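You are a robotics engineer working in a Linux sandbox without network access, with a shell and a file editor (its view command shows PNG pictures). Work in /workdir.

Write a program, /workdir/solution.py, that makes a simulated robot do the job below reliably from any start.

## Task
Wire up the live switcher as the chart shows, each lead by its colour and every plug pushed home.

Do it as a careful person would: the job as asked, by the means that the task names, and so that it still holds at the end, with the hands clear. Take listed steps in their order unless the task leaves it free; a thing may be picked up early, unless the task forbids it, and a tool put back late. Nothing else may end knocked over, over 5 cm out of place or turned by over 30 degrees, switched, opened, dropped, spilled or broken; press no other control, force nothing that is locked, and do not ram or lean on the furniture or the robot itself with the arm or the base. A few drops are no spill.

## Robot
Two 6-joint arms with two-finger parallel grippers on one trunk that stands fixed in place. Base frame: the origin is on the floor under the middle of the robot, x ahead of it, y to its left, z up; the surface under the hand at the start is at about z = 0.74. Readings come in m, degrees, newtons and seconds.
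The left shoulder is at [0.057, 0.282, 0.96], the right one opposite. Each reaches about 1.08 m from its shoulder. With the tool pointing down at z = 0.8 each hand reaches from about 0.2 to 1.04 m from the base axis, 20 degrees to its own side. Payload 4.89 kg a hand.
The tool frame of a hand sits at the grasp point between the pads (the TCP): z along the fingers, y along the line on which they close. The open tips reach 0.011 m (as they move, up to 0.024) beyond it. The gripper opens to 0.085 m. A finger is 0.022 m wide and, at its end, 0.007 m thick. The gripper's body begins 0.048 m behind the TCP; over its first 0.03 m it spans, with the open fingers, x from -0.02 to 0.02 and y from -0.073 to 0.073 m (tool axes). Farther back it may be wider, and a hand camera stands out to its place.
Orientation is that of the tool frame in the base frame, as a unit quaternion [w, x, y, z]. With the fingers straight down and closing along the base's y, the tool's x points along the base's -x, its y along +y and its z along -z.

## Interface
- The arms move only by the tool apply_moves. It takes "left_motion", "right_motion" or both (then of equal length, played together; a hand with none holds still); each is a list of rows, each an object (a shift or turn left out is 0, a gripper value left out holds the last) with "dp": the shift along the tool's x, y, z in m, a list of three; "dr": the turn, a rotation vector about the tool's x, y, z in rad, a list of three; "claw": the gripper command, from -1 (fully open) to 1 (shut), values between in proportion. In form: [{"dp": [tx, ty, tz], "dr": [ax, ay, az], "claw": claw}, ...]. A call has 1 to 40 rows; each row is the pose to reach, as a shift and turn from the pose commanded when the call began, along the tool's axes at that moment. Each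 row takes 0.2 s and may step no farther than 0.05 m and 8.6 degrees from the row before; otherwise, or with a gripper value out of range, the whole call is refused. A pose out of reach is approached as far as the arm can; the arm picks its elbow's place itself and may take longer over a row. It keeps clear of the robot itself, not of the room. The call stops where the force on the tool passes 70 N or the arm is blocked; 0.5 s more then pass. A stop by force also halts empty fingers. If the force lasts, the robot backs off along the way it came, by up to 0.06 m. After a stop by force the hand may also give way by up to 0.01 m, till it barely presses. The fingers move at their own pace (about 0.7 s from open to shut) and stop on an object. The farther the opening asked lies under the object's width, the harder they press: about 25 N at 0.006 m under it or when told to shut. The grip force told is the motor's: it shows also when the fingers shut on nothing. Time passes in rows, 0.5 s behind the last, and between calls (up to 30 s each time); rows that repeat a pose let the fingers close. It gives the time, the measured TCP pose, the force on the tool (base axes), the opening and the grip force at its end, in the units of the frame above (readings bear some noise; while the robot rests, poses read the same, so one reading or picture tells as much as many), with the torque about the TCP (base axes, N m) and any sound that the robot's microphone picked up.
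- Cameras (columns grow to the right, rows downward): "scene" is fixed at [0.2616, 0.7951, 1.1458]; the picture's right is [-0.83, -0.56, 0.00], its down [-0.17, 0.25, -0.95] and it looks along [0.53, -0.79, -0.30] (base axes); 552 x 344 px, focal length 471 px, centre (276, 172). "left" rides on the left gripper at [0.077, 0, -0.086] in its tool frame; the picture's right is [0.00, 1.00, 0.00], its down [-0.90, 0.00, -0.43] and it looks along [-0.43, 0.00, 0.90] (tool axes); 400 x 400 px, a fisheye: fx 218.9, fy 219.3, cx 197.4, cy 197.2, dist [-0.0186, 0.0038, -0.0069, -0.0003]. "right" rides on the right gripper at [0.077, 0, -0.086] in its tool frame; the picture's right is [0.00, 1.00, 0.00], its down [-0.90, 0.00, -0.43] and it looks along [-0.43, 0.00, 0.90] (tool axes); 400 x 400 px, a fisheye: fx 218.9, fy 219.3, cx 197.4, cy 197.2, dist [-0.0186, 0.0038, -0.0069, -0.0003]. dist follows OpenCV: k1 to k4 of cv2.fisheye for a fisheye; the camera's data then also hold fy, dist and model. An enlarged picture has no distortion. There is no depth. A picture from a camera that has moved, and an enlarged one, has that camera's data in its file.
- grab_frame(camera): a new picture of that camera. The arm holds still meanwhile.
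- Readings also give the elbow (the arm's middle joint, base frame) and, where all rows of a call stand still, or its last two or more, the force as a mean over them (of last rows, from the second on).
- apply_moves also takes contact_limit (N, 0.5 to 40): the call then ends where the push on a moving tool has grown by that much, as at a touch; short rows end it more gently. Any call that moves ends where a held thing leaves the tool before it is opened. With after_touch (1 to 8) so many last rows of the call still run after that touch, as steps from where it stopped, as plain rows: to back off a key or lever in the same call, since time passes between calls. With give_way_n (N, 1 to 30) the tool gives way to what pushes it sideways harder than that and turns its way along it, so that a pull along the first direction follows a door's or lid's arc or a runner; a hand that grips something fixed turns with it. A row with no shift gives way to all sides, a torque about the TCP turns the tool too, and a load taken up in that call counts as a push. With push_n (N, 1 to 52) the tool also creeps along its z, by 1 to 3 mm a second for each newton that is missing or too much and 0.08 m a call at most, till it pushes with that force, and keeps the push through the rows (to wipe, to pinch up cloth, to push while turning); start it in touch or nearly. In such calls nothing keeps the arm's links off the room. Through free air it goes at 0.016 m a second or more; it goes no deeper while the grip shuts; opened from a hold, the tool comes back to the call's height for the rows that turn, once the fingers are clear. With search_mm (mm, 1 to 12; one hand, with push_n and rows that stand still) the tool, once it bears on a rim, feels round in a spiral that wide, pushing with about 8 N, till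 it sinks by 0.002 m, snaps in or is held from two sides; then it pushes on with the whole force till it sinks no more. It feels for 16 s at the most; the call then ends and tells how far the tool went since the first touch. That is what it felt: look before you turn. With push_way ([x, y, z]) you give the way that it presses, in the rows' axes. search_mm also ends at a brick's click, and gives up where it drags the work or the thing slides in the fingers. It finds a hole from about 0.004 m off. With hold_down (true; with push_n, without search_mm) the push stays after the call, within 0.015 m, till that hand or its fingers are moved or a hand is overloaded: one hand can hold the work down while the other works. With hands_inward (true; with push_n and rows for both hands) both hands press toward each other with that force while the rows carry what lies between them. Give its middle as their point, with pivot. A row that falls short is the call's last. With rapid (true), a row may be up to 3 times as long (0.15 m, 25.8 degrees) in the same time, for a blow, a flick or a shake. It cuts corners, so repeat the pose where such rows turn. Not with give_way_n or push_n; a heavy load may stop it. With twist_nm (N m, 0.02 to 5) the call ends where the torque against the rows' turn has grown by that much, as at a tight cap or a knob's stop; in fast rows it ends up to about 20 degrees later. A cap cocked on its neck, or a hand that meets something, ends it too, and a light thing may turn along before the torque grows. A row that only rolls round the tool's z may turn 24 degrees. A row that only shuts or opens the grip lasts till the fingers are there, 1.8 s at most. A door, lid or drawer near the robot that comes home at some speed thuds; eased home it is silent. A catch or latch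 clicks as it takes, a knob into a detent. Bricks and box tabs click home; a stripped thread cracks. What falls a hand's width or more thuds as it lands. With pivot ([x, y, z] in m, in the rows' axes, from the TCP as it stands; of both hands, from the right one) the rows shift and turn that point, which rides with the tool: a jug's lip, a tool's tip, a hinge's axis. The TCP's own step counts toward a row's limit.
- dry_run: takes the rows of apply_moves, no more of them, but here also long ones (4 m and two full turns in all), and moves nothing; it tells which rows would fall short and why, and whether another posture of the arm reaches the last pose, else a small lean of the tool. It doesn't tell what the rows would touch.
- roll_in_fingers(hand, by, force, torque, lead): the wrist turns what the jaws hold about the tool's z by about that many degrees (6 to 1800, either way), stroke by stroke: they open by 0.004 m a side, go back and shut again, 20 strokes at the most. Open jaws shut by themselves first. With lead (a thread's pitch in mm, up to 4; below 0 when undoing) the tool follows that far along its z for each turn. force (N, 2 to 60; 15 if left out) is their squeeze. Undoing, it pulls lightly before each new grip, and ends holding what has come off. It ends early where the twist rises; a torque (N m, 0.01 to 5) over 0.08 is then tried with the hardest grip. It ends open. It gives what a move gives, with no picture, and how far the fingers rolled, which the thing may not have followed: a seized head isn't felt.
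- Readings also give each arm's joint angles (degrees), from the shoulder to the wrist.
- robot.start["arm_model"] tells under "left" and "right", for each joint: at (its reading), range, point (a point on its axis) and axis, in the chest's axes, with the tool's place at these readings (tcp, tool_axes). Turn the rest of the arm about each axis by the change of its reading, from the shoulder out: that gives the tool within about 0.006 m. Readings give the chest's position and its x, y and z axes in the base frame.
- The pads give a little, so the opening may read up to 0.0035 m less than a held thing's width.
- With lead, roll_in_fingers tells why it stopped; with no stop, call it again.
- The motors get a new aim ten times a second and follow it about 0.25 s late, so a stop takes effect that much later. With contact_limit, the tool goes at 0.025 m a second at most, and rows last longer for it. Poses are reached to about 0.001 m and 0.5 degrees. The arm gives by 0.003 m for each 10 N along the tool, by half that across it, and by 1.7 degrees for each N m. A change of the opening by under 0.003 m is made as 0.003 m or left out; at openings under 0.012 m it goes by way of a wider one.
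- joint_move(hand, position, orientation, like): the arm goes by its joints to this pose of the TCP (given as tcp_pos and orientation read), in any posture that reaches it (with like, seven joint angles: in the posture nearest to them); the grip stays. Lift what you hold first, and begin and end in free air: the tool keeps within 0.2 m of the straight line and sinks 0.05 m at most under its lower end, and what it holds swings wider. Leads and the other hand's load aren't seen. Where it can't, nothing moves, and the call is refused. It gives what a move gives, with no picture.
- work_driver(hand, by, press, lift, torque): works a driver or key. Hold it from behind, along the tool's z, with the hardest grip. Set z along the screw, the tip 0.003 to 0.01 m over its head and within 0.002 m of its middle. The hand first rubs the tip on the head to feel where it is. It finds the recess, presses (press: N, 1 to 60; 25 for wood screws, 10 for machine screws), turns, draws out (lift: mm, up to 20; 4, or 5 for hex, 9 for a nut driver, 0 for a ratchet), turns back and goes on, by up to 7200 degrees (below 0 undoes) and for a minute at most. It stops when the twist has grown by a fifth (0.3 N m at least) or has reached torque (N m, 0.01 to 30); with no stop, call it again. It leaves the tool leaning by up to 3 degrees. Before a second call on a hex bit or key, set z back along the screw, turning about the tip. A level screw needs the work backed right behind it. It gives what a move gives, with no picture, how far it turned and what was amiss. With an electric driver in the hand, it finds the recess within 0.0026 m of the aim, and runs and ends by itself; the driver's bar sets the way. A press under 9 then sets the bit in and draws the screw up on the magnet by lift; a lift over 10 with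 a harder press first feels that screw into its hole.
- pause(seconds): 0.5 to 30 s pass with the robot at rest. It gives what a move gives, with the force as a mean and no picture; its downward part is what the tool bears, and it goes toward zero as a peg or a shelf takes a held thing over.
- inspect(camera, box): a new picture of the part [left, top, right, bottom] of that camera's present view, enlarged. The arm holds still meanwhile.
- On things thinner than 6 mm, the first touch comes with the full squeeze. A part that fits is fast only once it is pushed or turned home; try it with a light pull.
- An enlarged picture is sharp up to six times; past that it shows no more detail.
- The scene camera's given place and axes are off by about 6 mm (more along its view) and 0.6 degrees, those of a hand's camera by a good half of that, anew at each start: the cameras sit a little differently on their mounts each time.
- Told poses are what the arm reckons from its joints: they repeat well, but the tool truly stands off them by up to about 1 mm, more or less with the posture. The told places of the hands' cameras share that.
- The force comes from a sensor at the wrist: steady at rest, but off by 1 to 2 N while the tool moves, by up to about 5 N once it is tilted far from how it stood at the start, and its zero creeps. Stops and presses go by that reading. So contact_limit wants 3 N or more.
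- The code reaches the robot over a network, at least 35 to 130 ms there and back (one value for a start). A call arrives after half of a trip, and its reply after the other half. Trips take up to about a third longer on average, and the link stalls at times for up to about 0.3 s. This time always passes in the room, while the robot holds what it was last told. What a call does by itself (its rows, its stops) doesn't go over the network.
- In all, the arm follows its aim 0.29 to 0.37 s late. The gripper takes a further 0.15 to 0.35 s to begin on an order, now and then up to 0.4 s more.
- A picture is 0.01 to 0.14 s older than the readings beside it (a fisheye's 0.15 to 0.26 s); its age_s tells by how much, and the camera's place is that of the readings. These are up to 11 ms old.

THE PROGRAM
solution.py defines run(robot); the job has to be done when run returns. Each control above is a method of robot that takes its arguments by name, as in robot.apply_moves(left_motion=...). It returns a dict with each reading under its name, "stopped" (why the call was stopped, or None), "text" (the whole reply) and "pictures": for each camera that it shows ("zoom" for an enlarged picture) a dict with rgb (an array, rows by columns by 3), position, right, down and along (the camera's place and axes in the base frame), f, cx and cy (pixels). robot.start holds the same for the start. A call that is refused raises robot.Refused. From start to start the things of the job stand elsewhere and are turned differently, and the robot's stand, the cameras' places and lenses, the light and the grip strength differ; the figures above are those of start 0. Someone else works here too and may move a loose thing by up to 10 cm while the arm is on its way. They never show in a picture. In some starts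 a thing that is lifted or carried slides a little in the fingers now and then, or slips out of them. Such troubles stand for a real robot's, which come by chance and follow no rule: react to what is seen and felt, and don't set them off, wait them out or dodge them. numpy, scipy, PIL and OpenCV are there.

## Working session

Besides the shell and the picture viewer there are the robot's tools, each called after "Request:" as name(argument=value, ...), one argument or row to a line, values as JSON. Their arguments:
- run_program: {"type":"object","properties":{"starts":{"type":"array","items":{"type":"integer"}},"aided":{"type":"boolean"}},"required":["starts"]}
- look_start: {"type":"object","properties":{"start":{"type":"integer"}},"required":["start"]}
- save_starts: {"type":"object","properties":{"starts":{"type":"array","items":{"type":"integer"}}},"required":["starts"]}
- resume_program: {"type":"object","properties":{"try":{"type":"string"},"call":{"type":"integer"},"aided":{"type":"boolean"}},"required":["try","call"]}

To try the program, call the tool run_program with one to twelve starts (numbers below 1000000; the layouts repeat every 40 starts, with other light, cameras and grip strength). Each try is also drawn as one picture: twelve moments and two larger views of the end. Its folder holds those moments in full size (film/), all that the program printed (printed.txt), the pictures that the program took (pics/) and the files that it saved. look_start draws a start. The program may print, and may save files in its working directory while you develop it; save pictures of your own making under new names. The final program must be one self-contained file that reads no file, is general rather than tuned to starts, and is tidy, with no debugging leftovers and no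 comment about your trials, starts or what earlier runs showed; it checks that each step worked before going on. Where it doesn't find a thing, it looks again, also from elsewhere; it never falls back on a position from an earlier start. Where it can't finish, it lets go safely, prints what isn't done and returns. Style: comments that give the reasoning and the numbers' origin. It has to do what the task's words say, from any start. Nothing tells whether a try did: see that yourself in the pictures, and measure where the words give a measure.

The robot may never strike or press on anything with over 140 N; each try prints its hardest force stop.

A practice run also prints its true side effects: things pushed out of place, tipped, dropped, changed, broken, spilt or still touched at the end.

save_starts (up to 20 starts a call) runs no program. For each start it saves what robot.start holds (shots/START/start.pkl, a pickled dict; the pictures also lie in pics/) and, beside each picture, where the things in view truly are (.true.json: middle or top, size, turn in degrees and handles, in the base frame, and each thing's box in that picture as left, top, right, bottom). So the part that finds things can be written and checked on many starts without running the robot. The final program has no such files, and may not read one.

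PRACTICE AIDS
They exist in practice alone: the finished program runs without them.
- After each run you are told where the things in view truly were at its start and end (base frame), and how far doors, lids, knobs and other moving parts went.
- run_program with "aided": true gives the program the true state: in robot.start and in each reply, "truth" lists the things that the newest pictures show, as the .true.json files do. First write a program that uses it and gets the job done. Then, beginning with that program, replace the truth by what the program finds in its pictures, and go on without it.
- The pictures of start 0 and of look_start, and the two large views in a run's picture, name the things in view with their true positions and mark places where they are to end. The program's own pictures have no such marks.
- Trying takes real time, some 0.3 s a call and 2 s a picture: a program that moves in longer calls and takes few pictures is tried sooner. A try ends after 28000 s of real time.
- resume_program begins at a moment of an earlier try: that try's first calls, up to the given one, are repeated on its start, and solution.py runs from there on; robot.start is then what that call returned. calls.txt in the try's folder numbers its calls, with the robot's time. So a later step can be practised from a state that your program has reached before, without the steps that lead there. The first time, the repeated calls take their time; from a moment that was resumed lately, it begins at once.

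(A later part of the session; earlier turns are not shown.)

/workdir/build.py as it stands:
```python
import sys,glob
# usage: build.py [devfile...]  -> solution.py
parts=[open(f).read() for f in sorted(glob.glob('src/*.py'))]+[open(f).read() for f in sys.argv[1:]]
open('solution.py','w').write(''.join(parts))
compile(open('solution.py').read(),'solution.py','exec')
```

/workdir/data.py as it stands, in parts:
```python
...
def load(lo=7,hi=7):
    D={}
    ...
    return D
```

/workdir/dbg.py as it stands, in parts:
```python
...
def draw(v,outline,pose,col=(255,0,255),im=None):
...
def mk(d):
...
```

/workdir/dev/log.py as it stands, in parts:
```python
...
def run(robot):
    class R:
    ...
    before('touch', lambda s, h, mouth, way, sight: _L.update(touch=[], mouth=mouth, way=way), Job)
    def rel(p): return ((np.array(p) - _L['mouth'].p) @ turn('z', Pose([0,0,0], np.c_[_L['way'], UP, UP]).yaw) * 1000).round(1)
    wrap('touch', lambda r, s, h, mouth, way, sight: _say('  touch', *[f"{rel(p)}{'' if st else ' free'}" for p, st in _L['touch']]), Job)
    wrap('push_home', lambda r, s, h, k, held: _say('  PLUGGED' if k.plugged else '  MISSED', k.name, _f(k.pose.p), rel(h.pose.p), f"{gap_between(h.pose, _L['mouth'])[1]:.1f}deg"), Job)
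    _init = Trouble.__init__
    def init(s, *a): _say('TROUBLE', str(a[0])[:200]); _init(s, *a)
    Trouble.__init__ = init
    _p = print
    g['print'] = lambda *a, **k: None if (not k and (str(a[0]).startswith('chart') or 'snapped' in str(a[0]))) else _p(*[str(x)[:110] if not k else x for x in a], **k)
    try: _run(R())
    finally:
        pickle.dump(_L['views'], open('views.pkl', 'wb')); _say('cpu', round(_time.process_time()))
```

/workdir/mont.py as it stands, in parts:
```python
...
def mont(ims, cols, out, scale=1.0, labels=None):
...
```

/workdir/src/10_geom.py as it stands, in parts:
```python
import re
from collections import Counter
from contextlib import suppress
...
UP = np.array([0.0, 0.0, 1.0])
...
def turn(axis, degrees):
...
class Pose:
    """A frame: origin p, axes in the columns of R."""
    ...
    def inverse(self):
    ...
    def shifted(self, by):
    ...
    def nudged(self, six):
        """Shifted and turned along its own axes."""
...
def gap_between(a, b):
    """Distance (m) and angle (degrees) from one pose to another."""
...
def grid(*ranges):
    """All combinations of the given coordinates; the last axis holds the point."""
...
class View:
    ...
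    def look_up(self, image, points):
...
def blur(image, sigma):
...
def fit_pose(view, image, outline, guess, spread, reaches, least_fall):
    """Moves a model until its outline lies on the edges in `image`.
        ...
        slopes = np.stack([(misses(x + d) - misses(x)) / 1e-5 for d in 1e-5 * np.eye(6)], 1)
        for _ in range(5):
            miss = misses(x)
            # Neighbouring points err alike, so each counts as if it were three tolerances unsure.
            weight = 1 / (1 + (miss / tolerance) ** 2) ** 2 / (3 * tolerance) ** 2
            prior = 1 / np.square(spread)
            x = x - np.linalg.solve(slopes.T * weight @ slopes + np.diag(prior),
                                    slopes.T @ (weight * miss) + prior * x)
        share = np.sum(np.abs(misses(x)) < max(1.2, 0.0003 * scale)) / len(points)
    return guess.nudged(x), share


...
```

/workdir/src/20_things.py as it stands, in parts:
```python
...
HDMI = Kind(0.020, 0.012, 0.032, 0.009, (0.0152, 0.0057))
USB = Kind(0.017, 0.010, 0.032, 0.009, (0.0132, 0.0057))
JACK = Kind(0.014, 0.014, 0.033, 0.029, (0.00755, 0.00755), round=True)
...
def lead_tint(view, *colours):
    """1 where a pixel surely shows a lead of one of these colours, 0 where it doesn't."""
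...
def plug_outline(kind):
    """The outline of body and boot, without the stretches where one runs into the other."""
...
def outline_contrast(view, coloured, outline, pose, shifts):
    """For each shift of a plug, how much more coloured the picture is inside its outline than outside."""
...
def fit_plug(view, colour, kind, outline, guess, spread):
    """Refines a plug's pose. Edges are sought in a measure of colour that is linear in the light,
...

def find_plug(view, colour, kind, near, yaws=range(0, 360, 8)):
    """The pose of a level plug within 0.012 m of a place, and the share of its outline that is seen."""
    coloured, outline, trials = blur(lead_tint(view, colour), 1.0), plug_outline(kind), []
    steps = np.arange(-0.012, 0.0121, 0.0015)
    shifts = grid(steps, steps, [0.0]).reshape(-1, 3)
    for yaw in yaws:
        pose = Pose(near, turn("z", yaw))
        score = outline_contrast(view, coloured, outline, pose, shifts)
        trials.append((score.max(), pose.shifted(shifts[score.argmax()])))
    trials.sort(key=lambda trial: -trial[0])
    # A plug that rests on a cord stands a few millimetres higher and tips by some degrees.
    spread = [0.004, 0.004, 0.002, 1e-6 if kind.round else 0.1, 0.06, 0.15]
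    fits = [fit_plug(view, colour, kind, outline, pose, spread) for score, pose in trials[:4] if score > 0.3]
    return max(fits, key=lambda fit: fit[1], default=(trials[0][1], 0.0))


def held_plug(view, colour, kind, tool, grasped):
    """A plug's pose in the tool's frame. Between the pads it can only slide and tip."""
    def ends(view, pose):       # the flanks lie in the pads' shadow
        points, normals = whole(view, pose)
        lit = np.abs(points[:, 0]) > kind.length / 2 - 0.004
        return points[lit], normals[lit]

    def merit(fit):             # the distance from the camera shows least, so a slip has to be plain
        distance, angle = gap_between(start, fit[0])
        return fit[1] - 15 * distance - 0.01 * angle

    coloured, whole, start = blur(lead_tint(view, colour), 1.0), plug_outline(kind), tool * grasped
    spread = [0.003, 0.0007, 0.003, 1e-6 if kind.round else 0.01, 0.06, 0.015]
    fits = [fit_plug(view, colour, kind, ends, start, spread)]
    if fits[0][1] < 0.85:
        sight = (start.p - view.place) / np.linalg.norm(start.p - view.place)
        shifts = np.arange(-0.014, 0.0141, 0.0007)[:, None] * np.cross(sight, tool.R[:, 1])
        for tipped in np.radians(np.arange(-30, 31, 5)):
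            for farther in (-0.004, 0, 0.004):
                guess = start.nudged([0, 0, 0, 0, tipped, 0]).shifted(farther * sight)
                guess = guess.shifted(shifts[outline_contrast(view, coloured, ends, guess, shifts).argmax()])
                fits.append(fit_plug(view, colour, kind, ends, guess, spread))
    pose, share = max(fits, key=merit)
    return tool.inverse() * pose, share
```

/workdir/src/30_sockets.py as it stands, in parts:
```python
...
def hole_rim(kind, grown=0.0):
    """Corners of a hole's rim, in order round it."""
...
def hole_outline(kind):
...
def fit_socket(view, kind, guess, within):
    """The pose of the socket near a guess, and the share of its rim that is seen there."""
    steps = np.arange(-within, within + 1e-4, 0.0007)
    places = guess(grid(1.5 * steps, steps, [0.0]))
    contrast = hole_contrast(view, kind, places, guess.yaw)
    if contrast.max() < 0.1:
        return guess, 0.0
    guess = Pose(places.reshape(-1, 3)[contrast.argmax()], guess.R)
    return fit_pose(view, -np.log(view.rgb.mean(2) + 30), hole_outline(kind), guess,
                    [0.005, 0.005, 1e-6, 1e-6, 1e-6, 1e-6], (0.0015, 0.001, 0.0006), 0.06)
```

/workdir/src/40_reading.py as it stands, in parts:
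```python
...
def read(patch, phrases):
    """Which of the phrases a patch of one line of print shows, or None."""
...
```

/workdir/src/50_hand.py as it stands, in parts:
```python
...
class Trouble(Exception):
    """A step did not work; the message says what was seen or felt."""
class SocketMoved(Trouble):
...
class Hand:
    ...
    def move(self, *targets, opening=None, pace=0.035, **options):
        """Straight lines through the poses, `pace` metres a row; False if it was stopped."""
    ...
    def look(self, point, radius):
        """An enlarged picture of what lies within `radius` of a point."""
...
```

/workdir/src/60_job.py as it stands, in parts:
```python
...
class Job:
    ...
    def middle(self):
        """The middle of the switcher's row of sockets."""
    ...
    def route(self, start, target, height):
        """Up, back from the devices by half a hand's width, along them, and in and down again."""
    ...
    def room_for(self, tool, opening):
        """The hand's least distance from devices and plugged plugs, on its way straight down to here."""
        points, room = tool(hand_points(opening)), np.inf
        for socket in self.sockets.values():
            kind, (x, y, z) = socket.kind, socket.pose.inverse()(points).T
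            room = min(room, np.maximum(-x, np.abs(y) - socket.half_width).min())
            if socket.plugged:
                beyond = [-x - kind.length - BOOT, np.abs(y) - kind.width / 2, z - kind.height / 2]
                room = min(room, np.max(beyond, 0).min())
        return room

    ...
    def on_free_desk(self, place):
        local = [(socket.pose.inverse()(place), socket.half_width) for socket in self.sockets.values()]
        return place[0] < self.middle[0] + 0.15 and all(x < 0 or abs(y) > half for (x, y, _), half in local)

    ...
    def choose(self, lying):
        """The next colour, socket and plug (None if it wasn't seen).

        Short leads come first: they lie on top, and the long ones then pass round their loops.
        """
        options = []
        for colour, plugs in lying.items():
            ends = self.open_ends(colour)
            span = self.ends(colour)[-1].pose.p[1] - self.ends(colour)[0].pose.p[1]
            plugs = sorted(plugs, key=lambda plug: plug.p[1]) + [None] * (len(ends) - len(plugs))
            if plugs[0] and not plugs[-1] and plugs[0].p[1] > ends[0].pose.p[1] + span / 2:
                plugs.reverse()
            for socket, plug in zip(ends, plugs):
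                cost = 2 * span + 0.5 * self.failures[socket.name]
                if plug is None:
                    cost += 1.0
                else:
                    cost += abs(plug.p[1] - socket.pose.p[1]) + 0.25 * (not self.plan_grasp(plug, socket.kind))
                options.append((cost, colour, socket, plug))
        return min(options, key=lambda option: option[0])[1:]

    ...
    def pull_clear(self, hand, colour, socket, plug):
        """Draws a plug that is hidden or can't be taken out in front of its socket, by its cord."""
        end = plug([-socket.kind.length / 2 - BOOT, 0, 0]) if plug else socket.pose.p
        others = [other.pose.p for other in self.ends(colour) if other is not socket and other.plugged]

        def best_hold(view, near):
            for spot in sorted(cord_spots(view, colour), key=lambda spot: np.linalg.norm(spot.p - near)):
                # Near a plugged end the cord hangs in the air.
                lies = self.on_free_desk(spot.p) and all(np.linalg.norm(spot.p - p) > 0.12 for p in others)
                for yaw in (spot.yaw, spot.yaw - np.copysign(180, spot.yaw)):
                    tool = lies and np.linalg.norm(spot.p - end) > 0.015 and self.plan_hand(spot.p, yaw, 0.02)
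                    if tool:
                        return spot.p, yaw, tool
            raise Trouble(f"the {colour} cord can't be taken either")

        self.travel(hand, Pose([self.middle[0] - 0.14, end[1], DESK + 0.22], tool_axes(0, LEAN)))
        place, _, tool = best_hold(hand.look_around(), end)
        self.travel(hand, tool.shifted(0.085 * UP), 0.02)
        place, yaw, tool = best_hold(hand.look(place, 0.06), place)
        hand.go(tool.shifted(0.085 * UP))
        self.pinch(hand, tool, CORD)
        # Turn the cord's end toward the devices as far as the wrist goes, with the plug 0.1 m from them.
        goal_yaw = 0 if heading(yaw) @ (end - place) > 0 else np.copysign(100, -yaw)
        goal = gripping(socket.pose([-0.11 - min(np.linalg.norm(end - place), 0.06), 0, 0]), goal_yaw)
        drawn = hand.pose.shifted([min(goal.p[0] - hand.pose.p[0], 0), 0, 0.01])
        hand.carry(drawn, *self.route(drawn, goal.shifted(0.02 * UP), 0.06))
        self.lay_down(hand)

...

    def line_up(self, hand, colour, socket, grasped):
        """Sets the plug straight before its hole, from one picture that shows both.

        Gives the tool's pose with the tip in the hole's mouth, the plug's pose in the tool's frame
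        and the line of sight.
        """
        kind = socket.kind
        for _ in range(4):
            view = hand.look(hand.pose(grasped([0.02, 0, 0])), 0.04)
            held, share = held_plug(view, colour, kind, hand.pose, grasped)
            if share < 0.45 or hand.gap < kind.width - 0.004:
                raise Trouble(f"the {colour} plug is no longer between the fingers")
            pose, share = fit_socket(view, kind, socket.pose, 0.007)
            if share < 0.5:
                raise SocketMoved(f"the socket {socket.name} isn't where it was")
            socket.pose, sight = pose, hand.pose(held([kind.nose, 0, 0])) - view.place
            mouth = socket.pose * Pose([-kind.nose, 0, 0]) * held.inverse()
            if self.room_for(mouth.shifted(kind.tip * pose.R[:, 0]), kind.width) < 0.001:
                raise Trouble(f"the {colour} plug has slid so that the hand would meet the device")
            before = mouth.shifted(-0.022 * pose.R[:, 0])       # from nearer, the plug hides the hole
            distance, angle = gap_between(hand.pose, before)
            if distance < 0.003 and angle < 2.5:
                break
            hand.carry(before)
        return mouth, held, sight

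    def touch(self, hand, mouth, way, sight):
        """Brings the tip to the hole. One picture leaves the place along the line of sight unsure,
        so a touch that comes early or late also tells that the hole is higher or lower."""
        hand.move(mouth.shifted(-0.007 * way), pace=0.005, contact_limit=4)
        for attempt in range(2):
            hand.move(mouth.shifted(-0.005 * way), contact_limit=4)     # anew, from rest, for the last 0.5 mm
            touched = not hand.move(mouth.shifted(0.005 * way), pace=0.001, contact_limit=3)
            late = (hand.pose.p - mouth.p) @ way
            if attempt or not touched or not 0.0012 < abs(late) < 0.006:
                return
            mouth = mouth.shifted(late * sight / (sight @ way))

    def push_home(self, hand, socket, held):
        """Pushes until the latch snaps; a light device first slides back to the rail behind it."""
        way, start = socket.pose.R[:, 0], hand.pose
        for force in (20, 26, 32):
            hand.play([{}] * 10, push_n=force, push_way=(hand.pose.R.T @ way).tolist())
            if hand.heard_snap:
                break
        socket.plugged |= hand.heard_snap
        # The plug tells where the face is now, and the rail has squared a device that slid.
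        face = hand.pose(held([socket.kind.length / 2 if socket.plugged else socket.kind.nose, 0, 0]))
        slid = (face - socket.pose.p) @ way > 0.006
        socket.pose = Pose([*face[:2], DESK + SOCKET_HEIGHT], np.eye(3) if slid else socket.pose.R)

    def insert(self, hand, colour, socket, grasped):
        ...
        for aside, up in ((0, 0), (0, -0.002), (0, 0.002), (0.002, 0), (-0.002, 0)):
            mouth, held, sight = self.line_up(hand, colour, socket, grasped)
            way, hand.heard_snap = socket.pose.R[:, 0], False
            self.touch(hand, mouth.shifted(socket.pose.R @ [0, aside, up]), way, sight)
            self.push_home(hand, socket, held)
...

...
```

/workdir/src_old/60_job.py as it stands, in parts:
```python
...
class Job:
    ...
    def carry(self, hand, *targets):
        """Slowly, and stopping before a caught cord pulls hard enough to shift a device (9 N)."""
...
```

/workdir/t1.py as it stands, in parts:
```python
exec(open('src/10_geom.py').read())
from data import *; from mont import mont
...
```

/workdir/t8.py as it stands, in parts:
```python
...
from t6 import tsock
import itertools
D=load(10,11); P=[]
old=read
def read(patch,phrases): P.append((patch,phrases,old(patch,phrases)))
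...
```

View /workdir/v/a.png

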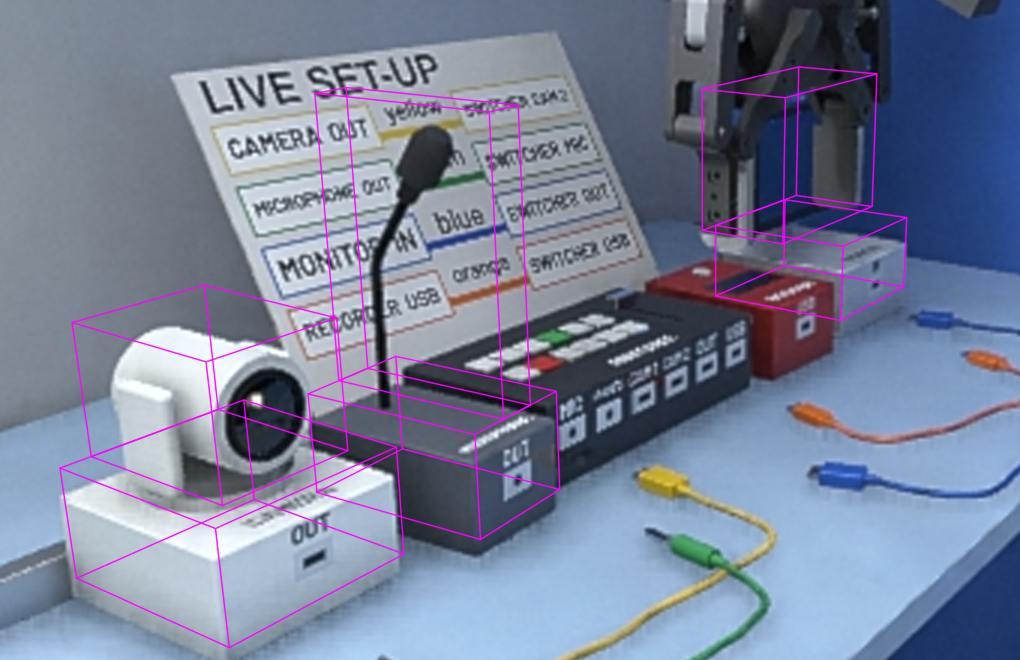

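```bash
cd /workdir && python3 - <<'E'
s=open('src/20_things.py').read()
a=s.index('def find_plug('); b=s.index('def held_plug(')
s=s[:a]+'''def find_plug(view, colour, kind, near, yaws=range(0, 360, 8)):
    """The pose of a plug within 0.012 m of a place, and the share of its outline that is seen."""
    coloured, outline, trials = blur(lead_tint(view, colour), 1.0), plug_outline(kind), []
    steps = np.arange(-0.012, 0.0121, 0.0015)
    shifts = grid(steps, steps, [0.0]).reshape(-1, 3)

    def corded(pose):           # which end is which: the colour goes on behind the body, not before it
        reach = kind.length / 2 + np.array([0.008, 0.012, 0.016])
        ends = view.look_up(coloured, pose(grid(np.r_[-reach, reach], [-0.002, 0, 0.002], [0.0]))).max(1)
        return ends[:3].mean() - ends[3:].mean()

    for yaw in yaws:
        pose = Pose(near, turn("z", yaw))
        score = outline_contrast(view, coloured, outline, pose, shifts)
        pose = pose.shifted(shifts[score.argmax()])
        if score.max() > 0.3 and corded(pose) > -0.2:
            trials.append((score.max(), pose))
    guesses = [pose for _, pose in sorted(trials, key=lambda trial: -trial[0])[:3]]
    free = np.array([1, 1, 1, 1e-5 if kind.round else 1, 1, 1])     # a round plug's roll doesn't show
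    fits = [fit_plug(view, colour, kind, outline, pose, free * [0.004, 0.004, 0.002, 0.1, 0.06, 0.15])
            for pose in guesses]
    best = max(fits, key=lambda fit: fit[1], default=(Pose(near), 0.0))
    if fits and best[1] < 0.75:     # it may hang on a cord, higher and aslant
        sight = (view.place - near) / (view.place - near)[2]
        for higher, roll, pitch in itertools.product((0.005, 0.012), (0,) if kind.round else (-0.5, 0, 0.5), (0, 0.3)):
            guess = guesses[0].shifted(higher * sight).nudged([0, 0, 0, roll, pitch, 0])
            pose, share = fit_plug(view, colour, kind, outline, guess, free * [0.005, 0.005, 0.005, 0.3, 0.2, 0.2])
            fits.append((pose, share - 0.1))
    return max(fits, key=lambda fit: fit[1], default=best)


'''+s[b:]
open('src/20_things.py','w').write(s)
s=open('src/10_geom.py').read()
s=s.replace('import re\n','import itertools\nimport re\n')
s=s.replace('0.0003 * scale)) / len(points)','0.0004 * scale)) / len(points)')
open('src/10_geom.py','w').write(s)
s=open('src/30_sockets.py').read()
a=s.index('    return fit_pose(view, -np.log')
s=s[:a]+'''    light = view.rgb.mean(2)
    plate = np.median(view.look_up(light, guess(hole_rim(kind, 0.0026))))
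    return fit_pose(view, -np.minimum(light / plate, 1.2), hole_outline(kind), guess,
                    [0.005, 0.005, 1e-6, 1e-6, 1e-6, 1e-6], (0.0015, 0.001, 0.0006), 0.06)
'''
open('src/30_sockets.py','w').write(s)
E
cat > t16.py <<'E'
from dbg import *
import pickle,sys
V=pickle.load(open('runs/015_start19/views.pkl','rb')); K={'HDMI':HDMI,'USB':USB,'JACK':JACK}
ims=[];L=[];S=[]
for t,n,d,k in V:
    if t in('sock','sock0'):
        v=mk(d); P=Pose(*k['pose']); po,sh=fit_socket(v,K[k['kind']],P,.007 if t=='sock' else .003); S.append((k['share'],sh,*((po.p-P.p)*1000)[:2]))
    if t=='lying' and k['share']<.7 and n<800 and len(ims)<40:
        v=mk(d); kind=K[k['kind']]; po,sh=find_plug(v,k['colour'],kind,k['near']); e=Rotation.from_matrix(po.R).as_euler('ZYX',degrees=True)
        if n<380 or n>455: print(n,k['colour'][0],f"{k['share']:.2f}->{sh:.2f}",po.p.round(3),e.round()); ims.append(draw(v,plug_outline(kind),po)[::-1,::-1].copy()); L.append(f'{n} {sh:.2f}')
        if len(ims)>=18: break
S=np.array(S); print(S[:,:2].round(2).T, S[:,2:].mean(0),S[:,2:].std(0))
mont(ims[:18],6,'v/a.png',.6,L)
E
python3 t16.py; python3 t13.py | tail -3
```

```text
50 b 0.00->0.00 [ 0.565 -0.613  0.746] [0. 0. 0.]
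77 b 0.00->0.00 [ 0.566 -0.615  0.746] [0. 0. 0.]
106 b 0.00->0.00 [ 0.567 -0.614  0.746] [0. 0. 0.]
138 b 0.00->0.00 [ 0.567 -0.615  0.746] [0. 0. 0.]
198 o 0.51->0.85 [ 0.763 -0.145  0.749] [-35.  19.  19.]
205 o 0.43->0.74 [ 0.762 -0.145  0.75 ] [-45.  10.  26.]
208 o 0.32->0.65 [ 0.759 -0.143  0.751] [-31.  12.  23.]
212 o 0.47->0.83 [ 0.763 -0.146  0.749] [-35.  19.  17.]
241 o 0.46->0.88 [ 0.765 -0.137  0.748] [-34.  16.  17.]
247 o 0.50->0.73 [ 0.764 -0.138  0.75 ] [-44.   8.  29.]
250 o 0.32->0.58 [ 0.766 -0.139  0.747] [-33.  16.  36.]
253 o 0.44->0.84 [ 0.765 -0.137  0.749] [-33.  17.  16.]
257 y 0.54->0.75 [ 0.683 -0.063  0.747] [ -6.   3. -10.]
297 g 0.61->0.61 [ 0.738 -0.102  0.747] [-22.   0.   0.]
300 o 0.46->0.84 [ 0.765 -0.136  0.749] [-32.  17.  18.]
307 o 0.45->0.82 [ 0.765 -0.136  0.75 ] [-35.  14.  16.]
308 o 0.12->0.12 [ 0.726 -0.104  0.745] [171.   1.  -0.]
313 o 0.58->0.84 [ 0.765 -0.136  0.75 ] [-32.  17.  18.]
[[1.   0.94 1.   1.   0.92 0.88 1.   0.6  0.75 0.97 0.97 0.7  0.93 0.91
  0.97 0.93 0.56 0.5  0.88 0.53 0.57 0.62 0.48 0.94 0.87 0.91 0.97 0.95
  0.78]
 [1.   1.   0.98 1.   1.   0.95 0.87 0.78 0.78 0.98 0.88 1.   0.96 0.91
  1.   1.   1.   0.93 0.97 0.78 0.98 1.   1.   1.   1.   1.   0.98 1.
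  0.75]] [-0.07864563  0.08762393] [0.16867741 0.41205516]
3 yellow [0.862, 0.387, 0.746] [-0.3  0.2 -0.3] 0 0.56 90
8 yellow [0.887, 0.391, 0.746] [ 3.  -2.1  0. ] 8 0.0 90
[ 0.86 -0.   -0.73  0.    0.94] [1.31 1.32 0.6  1.03 0.12] 96 0.16331719607114792
```

```bash
cd /workdir && python3 - <<'E'
s=open('src/60_job.py').read()
s=s.replace('''            room = min(room, np.maximum(-x, np.abs(y) - socket.half_width).min())
''','''            # The cases end 0.033 m above their sockets; what stands on them is 0.03 m back from the face.
            beside = np.abs(y) - socket.half_width
            room = min(room, np.max([-x, beside, z - 0.033], 0).min(), np.maximum(0.03 - x, beside).min())
''')
s=s.replace("return place[0] < self.middle[0] + 0.15 and","return -0.26 < place[0] - self.middle[0] < 0.15 and")
s=s.replace("cost = 2 * span + 0.5 * self.failures[socket.name]","cost = 2 * span + 0.1 * self.failures[socket.name]")
s=s.replace("cost += 1.0\n","cost += 0.3\n").replace("0.25 * (not self.plan_grasp","0.15 * (not self.plan_grasp")
a=s.index('    def line_up('); b=s.index('    def push_home(')
s=s[:a]+'''    def line_up(self, hand, colour, socket, grasped):
        """Sets the plug straight before its hole, from one picture that shows both.

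        Gives the tool's pose with the tip in the hole's mouth, and the plug's pose in the tool's frame.
        """
        kind = socket.kind
        for _ in range(4):
            view = hand.look(hand.pose(grasped([0.02, 0, 0])), 0.04)
            held, share = held_plug(view, colour, kind, hand.pose, grasped)
            if share < 0.45 or hand.gap < kind.width - 0.004:
                raise Trouble(f"the {colour} plug is no longer between the fingers")
            pose, share = fit_socket(view, kind, socket.pose, 0.007)
            if share < 0.45:
                raise SocketMoved(f"the socket {socket.name} isn't where it was")
            socket.pose, way = pose, pose.R[:, 0]
            mouth = pose * Pose([-kind.nose, 0, 0]) * held.inverse()
            if self.room_for(mouth.shifted(kind.tip * way), kind.width) < 0:
                raise Trouble(f"the {colour} plug sits so that the hand would meet a device")
            before = mouth.shifted(-0.022 * way)        # from nearer, the plug hides the hole
            distance, angle = gap_between(hand.pose, before)
            if distance < 0.003 and angle < 2.5:
                break
            hand.carry(before)
        return mouth, held

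    def touch(self, hand, mouth, way):
        hand.move(mouth.shifted(-0.007 * way), pace=0.005, contact_limit=4)
        hand.move(mouth.shifted(-0.005 * way), contact_limit=4)     # anew from rest, for the last 0.5 mm
        hand.move(mouth.shifted(0.002 * way), pace=0.001, contact_limit=3)

'''+s[b:]
s=s.replace("mouth, held, sight = self.line_up","mouth, held = self.line_up").replace("[0, aside, up]), way, sight)","[0, aside, up]), way)")
s=s.replace("        way, start = socket.pose.R[:, 0], hand.pose\n","        way = socket.pose.R[:, 0]\n")
s=s.replace('''        hand.carry(drawn, *self.route(drawn, goal.shifted(0.02 * UP), 0.06))
''','''        # High enough for the plug to hang clear of its neighbours; a cord that gets taut ends a leg early.
        for pose in (drawn, *self.route(drawn, goal.shifted(0.02 * UP), 0.13)):
            hand.move(pose, pace=0.01, contact_limit=6)
''')
open('src/60_job.py','w').write(s)
s=open('dev/log.py').read()
s=s.replace('mouth, way, sight','mouth, way').replace("str(x)[:110]","str(x)[:130]")
open('dev/log.py','w').write(s)
E
cat > sm.py <<'E'
# sm.py RUN -> short summary per start
import sys,glob,re
for d in sorted(glob.glob(f'runs/{sys.argv[1]}_*'),key=lambda d:int(d.split('start')[1])):
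    try: L=open(d+'/log.txt').read().splitlines()
    except Exception: print(d,'no log'); continue
    print('==',d.split('/')[1],'plugged',sum('PLUGGED' in l for l in L),'missed',sum('MISSED' in l for l in L),'pull',sum('PULL' in l for l in L),L[-1])
    if len(sys.argv)>2:
        for l in L:
            if re.search(sys.argv[2],l): print('  ',l[:170])
E
python3 build.py dev/log.py; nproc
```

```text
2
```

Request:
run_program(
  starts=[19,3,13,21,25,8],
  aided=true,
)

```text
start 19: the program ran to its end; ended at 493 s after 278 calls; force stops 0; side effects: none; picture: runs/016_start19/film.png
truly, at the start (base frame, m): yellow lead middle [0.588, 0.135, 0.724]; yellow plug middle [0.686, 0.326, 0.748], turned -87.0 degrees; yellow plug middle [0.684, -0.06, 0.748], turned -95.0 degrees; green lead middle [0.716, 0.142, 0.743]; green plug middle [0.788, 0.25, 0.747], turned -88.0 degrees; green plug middle [0.797, 0.04, 0.747], turned -88.0 degrees; blue lead middle [0.69, -0.352, 0.744]; blue plug middle [0.783, -0.156, 0.746], turned -91.0 degrees; blue plug middle [0.784, -0.546, 0.746], turned -90.0 degrees; orange lead middle [0.69, -0.31, 0.744]; orange plug middle [0.742, -0.205, 0.746], turned -89.0 degrees; orange plug middle [0.771, -0.404, 0.745], turned -83.0 degrees; desk microphone middle [0.885, 0.133, 0.872], turned -84.0 degrees
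truly, at the end (base frame, m): yellow lead middle [0.724, 0.086, 0.758]; yellow plug middle [0.835, 0.265, 0.78], turned -90.0 degrees; yellow plug middle [0.834, -0.091, 0.78], turned -90.0 degrees; green lead middle [0.735, 0.066, 0.769]; green plug middle [0.818, 0.125, 0.78], turned -84.0 degrees; green plug middle [0.845, 0.034, 0.78], turned -90.0 degrees; blue lead middle [0.722, -0.293, 0.757]; blue plug middle [0.834, -0.133, 0.78], turned -90.0 degrees; blue plug middle [0.833, -0.421, 0.78], turned -90.0 degrees; orange lead middle [0.749, -0.226, 0.763]; orange plug middle [0.834, -0.175, 0.78], turned -91.0 degrees; orange plug middle [0.834, -0.269, 0.78], turned -90.0 degrees; desk microphone middle [0.893, 0.133, 0.872], turned -84.0 degrees; remote camera middle [0.921, 0.265, 0.817], turned -90.0 degrees; recorder middle [0.92, -0.269, 0.775], turned -90.0 degrees; monitor middle [0.919, -0.42, 0.842], turned -90.0 degrees
done: every plug is home

start 3: the program ran to its end; ended at 497 s after 283 calls; force stops 0; side effects: none; picture: runs/016_start3/film.png
truly, at the start (base frame, m): yellow lead middle [0.73, 0.214, 0.743]; yellow plug middle [0.862, 0.387, 0.746], turned -101.0 degrees; yellow plug middle [0.787, 0.007, 0.746], turned -99.0 degrees; green lead middle [0.713, 0.136, 0.748]; green plug middle [0.748, 0.267, 0.748], turned -65.0 degrees; green plug middle [0.817, 0.07, 0.747], turned -62.0 degrees; blue lead middle [0.65, -0.298, 0.743]; blue plug middle [0.759, -0.109, 0.746], turned -93.0 degrees; blue plug middle [0.736, -0.498, 0.746], turned -93.0 degrees; orange lead middle [0.701, -0.347, 0.743]; orange plug middle [0.735, -0.227, 0.745], turned -74.0 degrees; orange plug middle [0.795, -0.429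, 0.745], turned -74.0 degrees; monitor middle [0.92, -0.42, 0.842], turned -90.0 degrees; recorder middle [0.92, -0.275, 0.775], turned -90.0 degrees
truly, at the end (base frame, m): yellow lead middle [0.723, 0.087, 0.758]; yellow plug middle [0.834, 0.265, 0.78], turned -90.0 degrees; yellow plug middle [0.835, -0.091, 0.78], turned -90.0 degrees; green lead middle [0.747, 0.078, 0.77]; green plug middle [0.845, 0.121, 0.78], turned -91.0 degrees; green plug middle [0.845, 0.035, 0.78], turned -90.0 degrees; blue lead middle [0.707, -0.275, 0.758]; blue plug middle [0.834, -0.133, 0.78], turned -90.0 degrees; blue plug middle [0.833, -0.42, 0.78], turned -90.0 degrees; orange lead middle [0.749, -0.223, 0.767]; orange plug middle [0.834, -0.175, 0.78], turned -91.0 degrees; orange plug middle [0.834, -0.275, 0.78], turned -90.0 degrees; desk microphone middle [0.92, 0.121, 0.872], turned -90.0 degrees; remote camera middle [0.92, 0.265, 0.817], turned -90.0 degrees; recorder middle [0.92, -0.275, 0.775], turned -90.0 degrees; monitor middle [0.92, -0.42, 0.842], turned -90.0 degrees
once more, as the fingers met something 0.021 m above the desk
done: every plug is home

start 13: the program ran to its end; ended at 985 s after 587 calls; force stops 0; side effects: none; picture: runs/016_start13/film.png
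truly, at the start (base frame, m): yellow lead middle [0.699, 0.219, 0.743]; yellow plug middle [0.796, 0.414, 0.746], turned -91.0 degrees; yellow plug middle [0.798, 0.025, 0.746], turned -91.0 degrees; green lead middle [0.701, 0.136, 0.745]; green plug middle [0.674, 0.256, 0.748], turned -44.0 degrees; green plug middle [0.827, 0.142, 0.747], turned -32.0 degrees; blue lead middle [0.678, -0.228, 0.743]; blue plug middle [0.784, -0.038, 0.746], turned -93.0 degrees; blue plug middle [0.766, -0.428, 0.746], turned -93.0 degrees; orange lead middle [0.702, -0.245, 0.743]; orange plug middle [0.777, -0.147, 0.745], turned -95.0 degrees; orange plug middle [0.758, -0.356, 0.745], turned -95.0 degrees
truly, at the end (base frame, m): yellow lead middle [0.73, 0.141, 0.756]; yellow plug middle [0.834, 0.315, 0.78], turned -90.0 degrees; yellow plug middle [0.834, -0.041, 0.78], turned -90.0 degrees; green lead middle [0.742, 0.1, 0.776]; green plug middle [0.811, 0.151, 0.78], turned -75.0 degrees; green plug middle [0.845, 0.085, 0.78], turned -90.0 degrees; blue lead middle [0.698, -0.219, 0.757]; blue plug middle [0.834, -0.083, 0.78], turned -91.0 degrees; blue plug middle [0.817, -0.37, 0.78], turned -94.0 degrees; orange lead middle [0.748, -0.173, 0.768]; orange plug middle [0.834, -0.125, 0.78], turned -91.0 degrees; orange plug middle [0.834, -0.225, 0.78], turned -90.0 degrees; desk microphone middle [0.885, 0.17, 0.872], turned -76.0 degrees; monitor middle [0.903, -0.375, 0.842], turned -94.0 degrees; remote camera middle [0.92, 0.315, 0.817], turned -90.0 degrees; recorder middle [0.92, -0.225, 0.775], turned -90.0 degrees
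once more, as the fingers met something 0.018 m above the desk
once more, as the left hand was stopped in row 19 (left hand): the force on the tool changed by as much as was asked; the commanded pose now lie
once more, as the fingers met something 0.024 m above the desk
once more, as the fingers met something 0.026 m above the desk
once more, as the fingers met something 0.025 m above the desk
once more, as the left hand was stopped in row 9 (left hand): the force on the tool changed by as much as was asked; the commanded pose now lies
once more, as the jaws shut to 0.0000 m instead of 0.0050 m
once more, as the left hand was stopped in row 9 (left hand): the force on the tool changed by as much as was asked; the commanded pose now lies
once more, as the left hand was stopped in row 10 (left hand): the force on the tool changed by as much as was asked; the commanded pose now lie
done: every plug is home

start 21: the program ran to its end; ended at 390 s after 232 calls; force stops 0; side effects: none; picture: runs/016_start21/film.png
truly, at the start (base frame, m): yellow lead middle [0.611, 0.119, 0.743]; yellow plug middle [0.705, 0.316, 0.746], turned -89.0 degrees; yellow plug middle [0.713, -0.074, 0.746], turned -89.0 degrees; green lead middle [0.663, 0.137, 0.743]; green plug middle [0.74, 0.241, 0.747], turned -90.0 degrees; green plug middle [0.738, 0.031, 0.747], turned -90.0 degrees; blue lead middle [0.681, -0.291, 0.744]; blue plug middle [0.78, -0.083, 0.746], turned -92.0 degrees; blue plug middle [0.762, -0.473, 0.746], turned -93.0 degrees; orange lead middle [0.686, -0.252, 0.744]; orange plug middle [0.789, -0.185, 0.745], turned -115.0 degrees; orange plug middle [0.704, -0.374, 0.746], turned -113.0 degrees; monitor middle [0.902, -0.425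, 0.842], turned -92.0 degrees; recorder middle [0.919, -0.275, 0.775], turned -90.0 degrees; switcher middle [0.919, -0.07, 0.78], turned -90.0 degrees
truly, at the end (base frame, m): yellow lead middle [0.723, 0.086, 0.757]; yellow plug middle [0.834, 0.264, 0.78], turned -90.0 degrees; yellow plug middle [0.834, -0.091, 0.78], turned -90.0 degrees; green lead middle [0.747, 0.081, 0.772]; green plug middle [0.845, 0.129, 0.78], turned -90.0 degrees; green plug middle [0.845, 0.035, 0.78], turned -90.0 degrees; blue lead middle [0.708, -0.302, 0.759]; blue plug middle [0.834, -0.133, 0.78], turned -90.0 degrees; blue plug middle [0.817, -0.423, 0.78], turned -92.0 degrees; orange lead middle [0.685, -0.261, 0.744]; orange plug middle [0.789, -0.186, 0.745], turned -110.0 degrees; orange plug middle [0.697, -0.39, 0.747], turned -120.0 degrees; monitor middle [0.903, -0.425, 0.842], turned -92.0 degrees; desk microphone middle [0.92, 0.129, 0.872], turned -90.0 degrees; remote camera middle [0.92, 0.265, 0.817], turned -90.0 degrees; recorder middle [0.919, -0.275, 0.775], turned -90.0 degrees
not done: the orange lead (its row of the chart wasn't read)

start 25: the program ran to its end; ended at 178 s after 132 calls; force stops 0; side effects: none; picture: runs/016_start25/film.png
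truly, at the start (base frame, m): yellow lead middle [0.692, 0.289, 0.743]; yellow plug middle [0.809, 0.473, 0.746], turned -96.0 degrees; yellow plug middle [0.771, 0.085, 0.746], turned -96.0 degrees; green lead middle [0.694, 0.232, 0.743]; green plug middle [0.772, 0.336, 0.747], turned -91.0 degrees; green plug middle [0.769, 0.126, 0.747], turned -91.0 degrees; blue lead middle [0.691, -0.165, 0.744]; blue plug middle [0.774, 0.026, 0.746], turned -93.0 degrees; blue plug middle [0.796, -0.361, 0.746], turned -90.0 degrees; orange lead middle [0.684, -0.106, 0.744]; orange plug middle [0.784, -0.033, 0.745], turned -112.0 degrees; orange plug middle [0.707, -0.226, 0.746], turned -111.0 degrees; remote camera middle [0.918, 0.375, 0.817], turned -87.0 degrees; desk microphone middle [0.895, 0.221, 0.872], turned -91.0 degrees
truly, at the end (base frame, m): yellow lead middle [0.725, 0.188, 0.758]; yellow plug middle [0.832, 0.371, 0.78], turned -87.0 degrees; yellow plug middle [0.834, 0.008, 0.78], turned -90.0 degrees; green lead middle [0.694, 0.232, 0.743]; green plug middle [0.772, 0.336, 0.747], turned -91.0 degrees; green plug middle [0.769, 0.126, 0.747], turned -91.0 degrees; blue lead middle [0.691, -0.165, 0.744]; blue plug middle [0.774, 0.026, 0.746], turned -93.0 degrees; blue plug middle [0.796, -0.361, 0.746], turned -90.0 degrees; orange lead middle [0.684, -0.106, 0.744]; orange plug middle [0.784, -0.033, 0.745], turned -112.0 degrees; orange plug middle [0.707, -0.226, 0.746], turned -111.0 degrees; desk microphone middle [0.895, 0.221, 0.872], turned -91.0 degrees; remote camera middle [0.918, 0.375, 0.817], turned -87.0 degrees; recorder middle [0.919, -0.175, 0.775], turned -90.0 degrees; monitor middle [0.919, -0.32, 0.842], turned -90.0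 degrees
not done: the orange lead (its row of the chart wasn't read); the green lead (its row of the chart wasn't read); the blue lead (it

start 8: the program ran to its end; ended at 592 s after 344 calls; force stops 0; side effects: none; picture: runs/016_start8/film.png
truly, at the start (base frame, m): yellow lead middle [0.763, 0.217, 0.744]; yellow plug middle [0.887, 0.391, 0.746], turned -98.0 degrees; yellow plug middle [0.847, 0.024, 0.746], turned -91.0 degrees; green lead middle [0.749, 0.187, 0.745]; green plug middle [0.863, 0.237, 0.747], turned -123.0 degrees; green plug middle [0.776, 0.066, 0.747], turned -110.0 degrees; blue lead middle [0.68, -0.27, 0.743]; blue plug middle [0.812, -0.096, 0.746], turned -101.0 degrees; blue plug middle [0.741, -0.479, 0.746], turned -100.0 degrees; orange lead middle [0.74, -0.311, 0.743]; orange plug middle [0.799, -0.202, 0.745], turned -86.0 degrees; orange plug middle [0.812, -0.411, 0.745], turned -86.0 degrees; monitor middle [0.969, -0.42, 0.842], turned -90.0 degrees
truly, at the end (base frame, m): yellow lead middle [0.78, 0.082, 0.759]; yellow plug middle [0.885, 0.264, 0.78], turned -90.0 degrees; yellow plug middle [0.884, -0.091, 0.78], turned -90.0 degrees; green lead middle [0.797, 0.071, 0.761]; green plug middle [0.892, 0.121, 0.78], turned -86.0 degrees; green plug middle [0.895, 0.034, 0.78], turned -89.0 degrees; blue lead middle [0.757, -0.278, 0.757]; blue plug middle [0.884, -0.133, 0.779], turned -90.0 degrees; blue plug middle [0.883, -0.421, 0.78], turned -90.0 degrees; orange lead middle [0.798, -0.217, 0.767]; orange plug middle [0.884, -0.175, 0.78], turned -91.0 degrees; orange plug middle [0.884, -0.268, 0.78], turned -90.0 degrees; desk microphone middle [0.968, 0.126, 0.872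], turned -86.0 degrees; remote camera middle [0.971, 0.265, 0.817], turned -90.0 degrees; recorder middle [0.97, -0.268, 0.775], turned -90.0 degrees; monitor middle [0.969, -0.42, 0.842], turned -90.0 degrees
once more, as the socket RECORDER USB isn't where it was
done: every plug is home
```

```bash
cd /workdir; python3 sm.py 016 'MISSED|check .* 0\.[0-7]|calib'; grep -h PLUGGED runs/016*/log.txt | sed 's/.*) \[//;s/\]//;s/deg//' | awk '{n++;y+=$2;z+=$3;yy+=$2*$2;zz+=$3*$3}END{print n,y/n,sqrt(yy/n),z/n,sqrt(zz/n-z*z/n/n)}'; ls runs/016_start25/pics | sed -n 15,70p | tr '\n' ' '; grep -n "inspect\|grab" runs/016_start25/calls.txt | sed -n 14,30p | cut -c1-120
```

```text
== 016_start3 plugged 8 missed 0 pull 0 [283 t=497] cpu 21
   [2 t=3] calib left [-1.7 -3.1 -4.8] [170. 194. 212.]
   [4 t=6] calib right [-1.4 -3.3 -4. ] [139. 154. 169.]
   [263 t=456]   check yellow 0.96 [ 0.1  0.  -0.3]
   [265 t=460]   check yellow 0.92 [ 0.1  0.1 -1.2]
   [267 t=464]   check orange 0.95 [ 0.5 -0.1 -0.1]
   [269 t=466]   check orange 0.97 [-0.3  0.   0.1]
   [274 t=477]   check green 0.96 [-2.8  0.3 -0.9]
   [277 t=481]   check blue 0.98 [ 0.2 -0.4 -0.2]
== 016_start8 plugged 8 missed 0 pull 1 [344 t=592] cpu 26
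   [3 t=3] calib left [-4.6 -1.3  5.5] [149. 158. 170.]
   [5 t=6] calib right [ 0.6 -5.3 -4.8] [127. 144. 161.]
   [324 t=550]   check yellow 0.99 [ 0.6  0.5 -0.5]
   [327 t=555]   check yellow 0.94 [-0.6  0.2 -1.6]
   [329 t=558]   check orange 0.96 [ 0.4  0.8 -0.2]
   [339 t=576]   check blue 0.97 [-0.3  0.6  0. ]
   [342 t=583]   check blue 0.98 [ 0.2  0.4 -1. ]
== 016_start13 plugged 9 missed 0 pull 5 [587 t=985] cpu 62
   [2 t=3] calib left [ 4.9 -4.7 -6.2] [165. 178. 191.]
   [5 t=6] calib right [ -0.3  -4.  -11.4] [151. 157. 175.]
   [523 t=860]   check yellow 0.91 [ 0.3 -0.4  0.1]
   [526 t=864]   check yellow 0.96 [0.7 0.6 0. ]
   [529 t=868]   check orange 0.93 [ 0.4 -0.   0.3]
   [531 t=871]   check orange 0.93 [0.1 0.5 0.8]
   [541 t=895]   check yellow 0.96 [ 0.4 -0.4  0.2]
   [543 t=899]   check yellow 0.92 [ 0.8  0.7 -0. ]
   [546 t=903]   check orange 0.97 [0.4 0.  0.7]
   [548 t=906]   check orange 0.93 [0.  0.5 0.9]
   [552 t=914]   check green 0.96 [-4.7  0.8  0.2]
   [559 t=930]   check yellow 0.98 [ 0.3 -0.2 -0.1]
   [561 t=934]   check yellow 0.93 [ 0.8  0.6 -0.1]
   [564 t=938]   check orange 0.98 [ 0.3 -0.2  0.3]
   [567 t=941]   check orange 0.97 [0.  0.5 0.9]
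   [571 t=950]   check green 0.96 [-4.8  0.8  0.4]
   [578 t=966]   check green 0.00 [0. 0. 0.]
   [581 t=969]   check green 0.00 [0. 0. 0.]
   [585 t=977]   check blue 0.98 [0.7 0.3 0.7]
== 016_start19 plugged 8 missed 0 pull 0 [278 t=493] cpu 20
   [2 t=3] calib left [-4.9  2.3  1.8] [130. 160. 188.]
   [5 t=6] calib right [ 2.3 -1.3  0.7] [104. 125. 147.]
   [260 t=454]   check yellow 0.99 [ 0.2  0.4 -1.1]
   [271 t=472]   check green 0.96 [-0.1 -1.1  0.1]
== 016_start21 plugged 6 missed 0 pull 0 [232 t=390] cpu 13
   [2 t=3] calib left [-3.   0.6  2.2] [153. 155. 165.]
   [4 t=6] calib right [-3.2  1.6  4.8] [143. 159. 179.]
   [218 t=355]   check yellow 0.99 [ 0.2 -0.1 -0.4]
   [223 t=366]   check green 1.00 [-0.9 -0.3  0.5]
   [225 t=370]   check green 0.96 [ 0.3  0.1 -0.4]
   [227 t=373]   check blue 0.98 [ 1.  -0.1  0.1]
   [230 t=381]   check blue 0.96 [ 0.4  0.1 -0.2]
== 016_start25 plugged 2 missed 0 pull 0 [132 t=178] cpu 5
   [2 t=3] calib left [-3.1 -2.7  1. ] [141. 158. 172.]
   [5 t=6] calib right [ 0.1 -2.6 -2.1] [139. 153. 176.]
   [130 t=171]   check yellow 0.92 [ 0.4 -0.3 -1.4]
41 0.0756098 0.372533 -0.187805 0.976104
009_zoom.json 009_zoom.png 010_zoom.json 010_zoom.png 011_zoom.json 011_zoom.png 012_zoom.json 012_zoom.png 013_zoom.json 013_zoom.png 014_zoom.json 014_zoom.png 015_zoom.json 015_zoom.png 017_zoom.json 017_zoom.png 019_zoom.json 019_zoom.png 020_zoom.json 020_zoom.png 021_zoom.json 021_zoom.png 024_zoom.json 024_zoom.png 025_zoom.json 025_zoom.png 026_zoom.json 026_zoom.png 027_zoom.json 027_zoom.png 029_zoom.json 029_zoom.png 030_zoom.json 030_zoom.png 033_zoom.json 033_zoom.png 034_zoom.json 034_zoom.png 035_zoom.json 035_zoom.png 036_zoom.json 036_zoom.png 037_zoom.json 037_zoom.png 038_zoom.json 038_zoom.png 039_zoom.json 039_zoom.png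 040_zoom.json 040_zoom.png 041_zoom.json 041_zoom.png 042_zoom.json 042_zoom.png 049_zoom.json 049_zoom.png 18:18 15.2 s inspect
19:19 15.5 s inspect
21:21 19.1 s inspect
22:22 19.1 s inspect
23:23 19.5 s inspect
24:24 19.6 s inspect
26:26 23.7 s inspect
27:27 23.8 s inspect
29:29 28.9 s inspect
30:30 28.9 s inspect
31:31 29.0 s inspect
32:32 29.1 s inspect
33:33 29.2 s inspect
34:34 29.3 s inspect
35:35 29.4 s inspect
36:36 29.5 s inspect
37:37 29.6 s inspect
```

```bash
cd /workdir && python3 mont.py v/a.png 6 0.65 $(ls runs/016_start25/pics/*.png | sed -n 20,31p) $(ls runs/016_start21/pics/*.png | sed -n 17,28p) && python3 - <<'E'
import cv2
im=cv2.imread('/workdir/v/a.png'); cv2.imwrite('/workdir/v/a.png',im)
E
grep -n "sockets" runs/016_start2[15]/log.txt | cut -c1-400
```

```text
runs/016_start21/log.txt:3:[25 t=23] sockets sw CAM 1 0.847 -0.049 -0; MICROPHONE OUT 0.848 0.129 -0; CAMERA OUT 0.848 0.263 -0; sw MIC 0.847 0.034 -0; sw PHONES 0.847 -0.007 0; sw CAM 2 0.850 -0.091 0; sw OUT 0.850 -0.133 0; sw USB 0.850 -0.177 0; RECORDER USB 0.851 -0.277 0; MONITOR IN 0.833 -0.423 -2
runs/016_start25/log.txt:3:[27 t=24] sockets sw CAM 1 0.850 0.050 0; sw CAM 2 0.850 0.008 0; sw PHONES 0.849 0.092 0; sw OUT 0.850 -0.034 0; sw MIC 0.849 0.134 0; MICROPHONE OUT 0.825 0.221 -0; sw USB 0.850 -0.077 0; CAMERA OUT 0.848 0.372 3; RECORDER USB 0.850 -0.178 0; MONITOR IN 0.852 -0.323 0
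```

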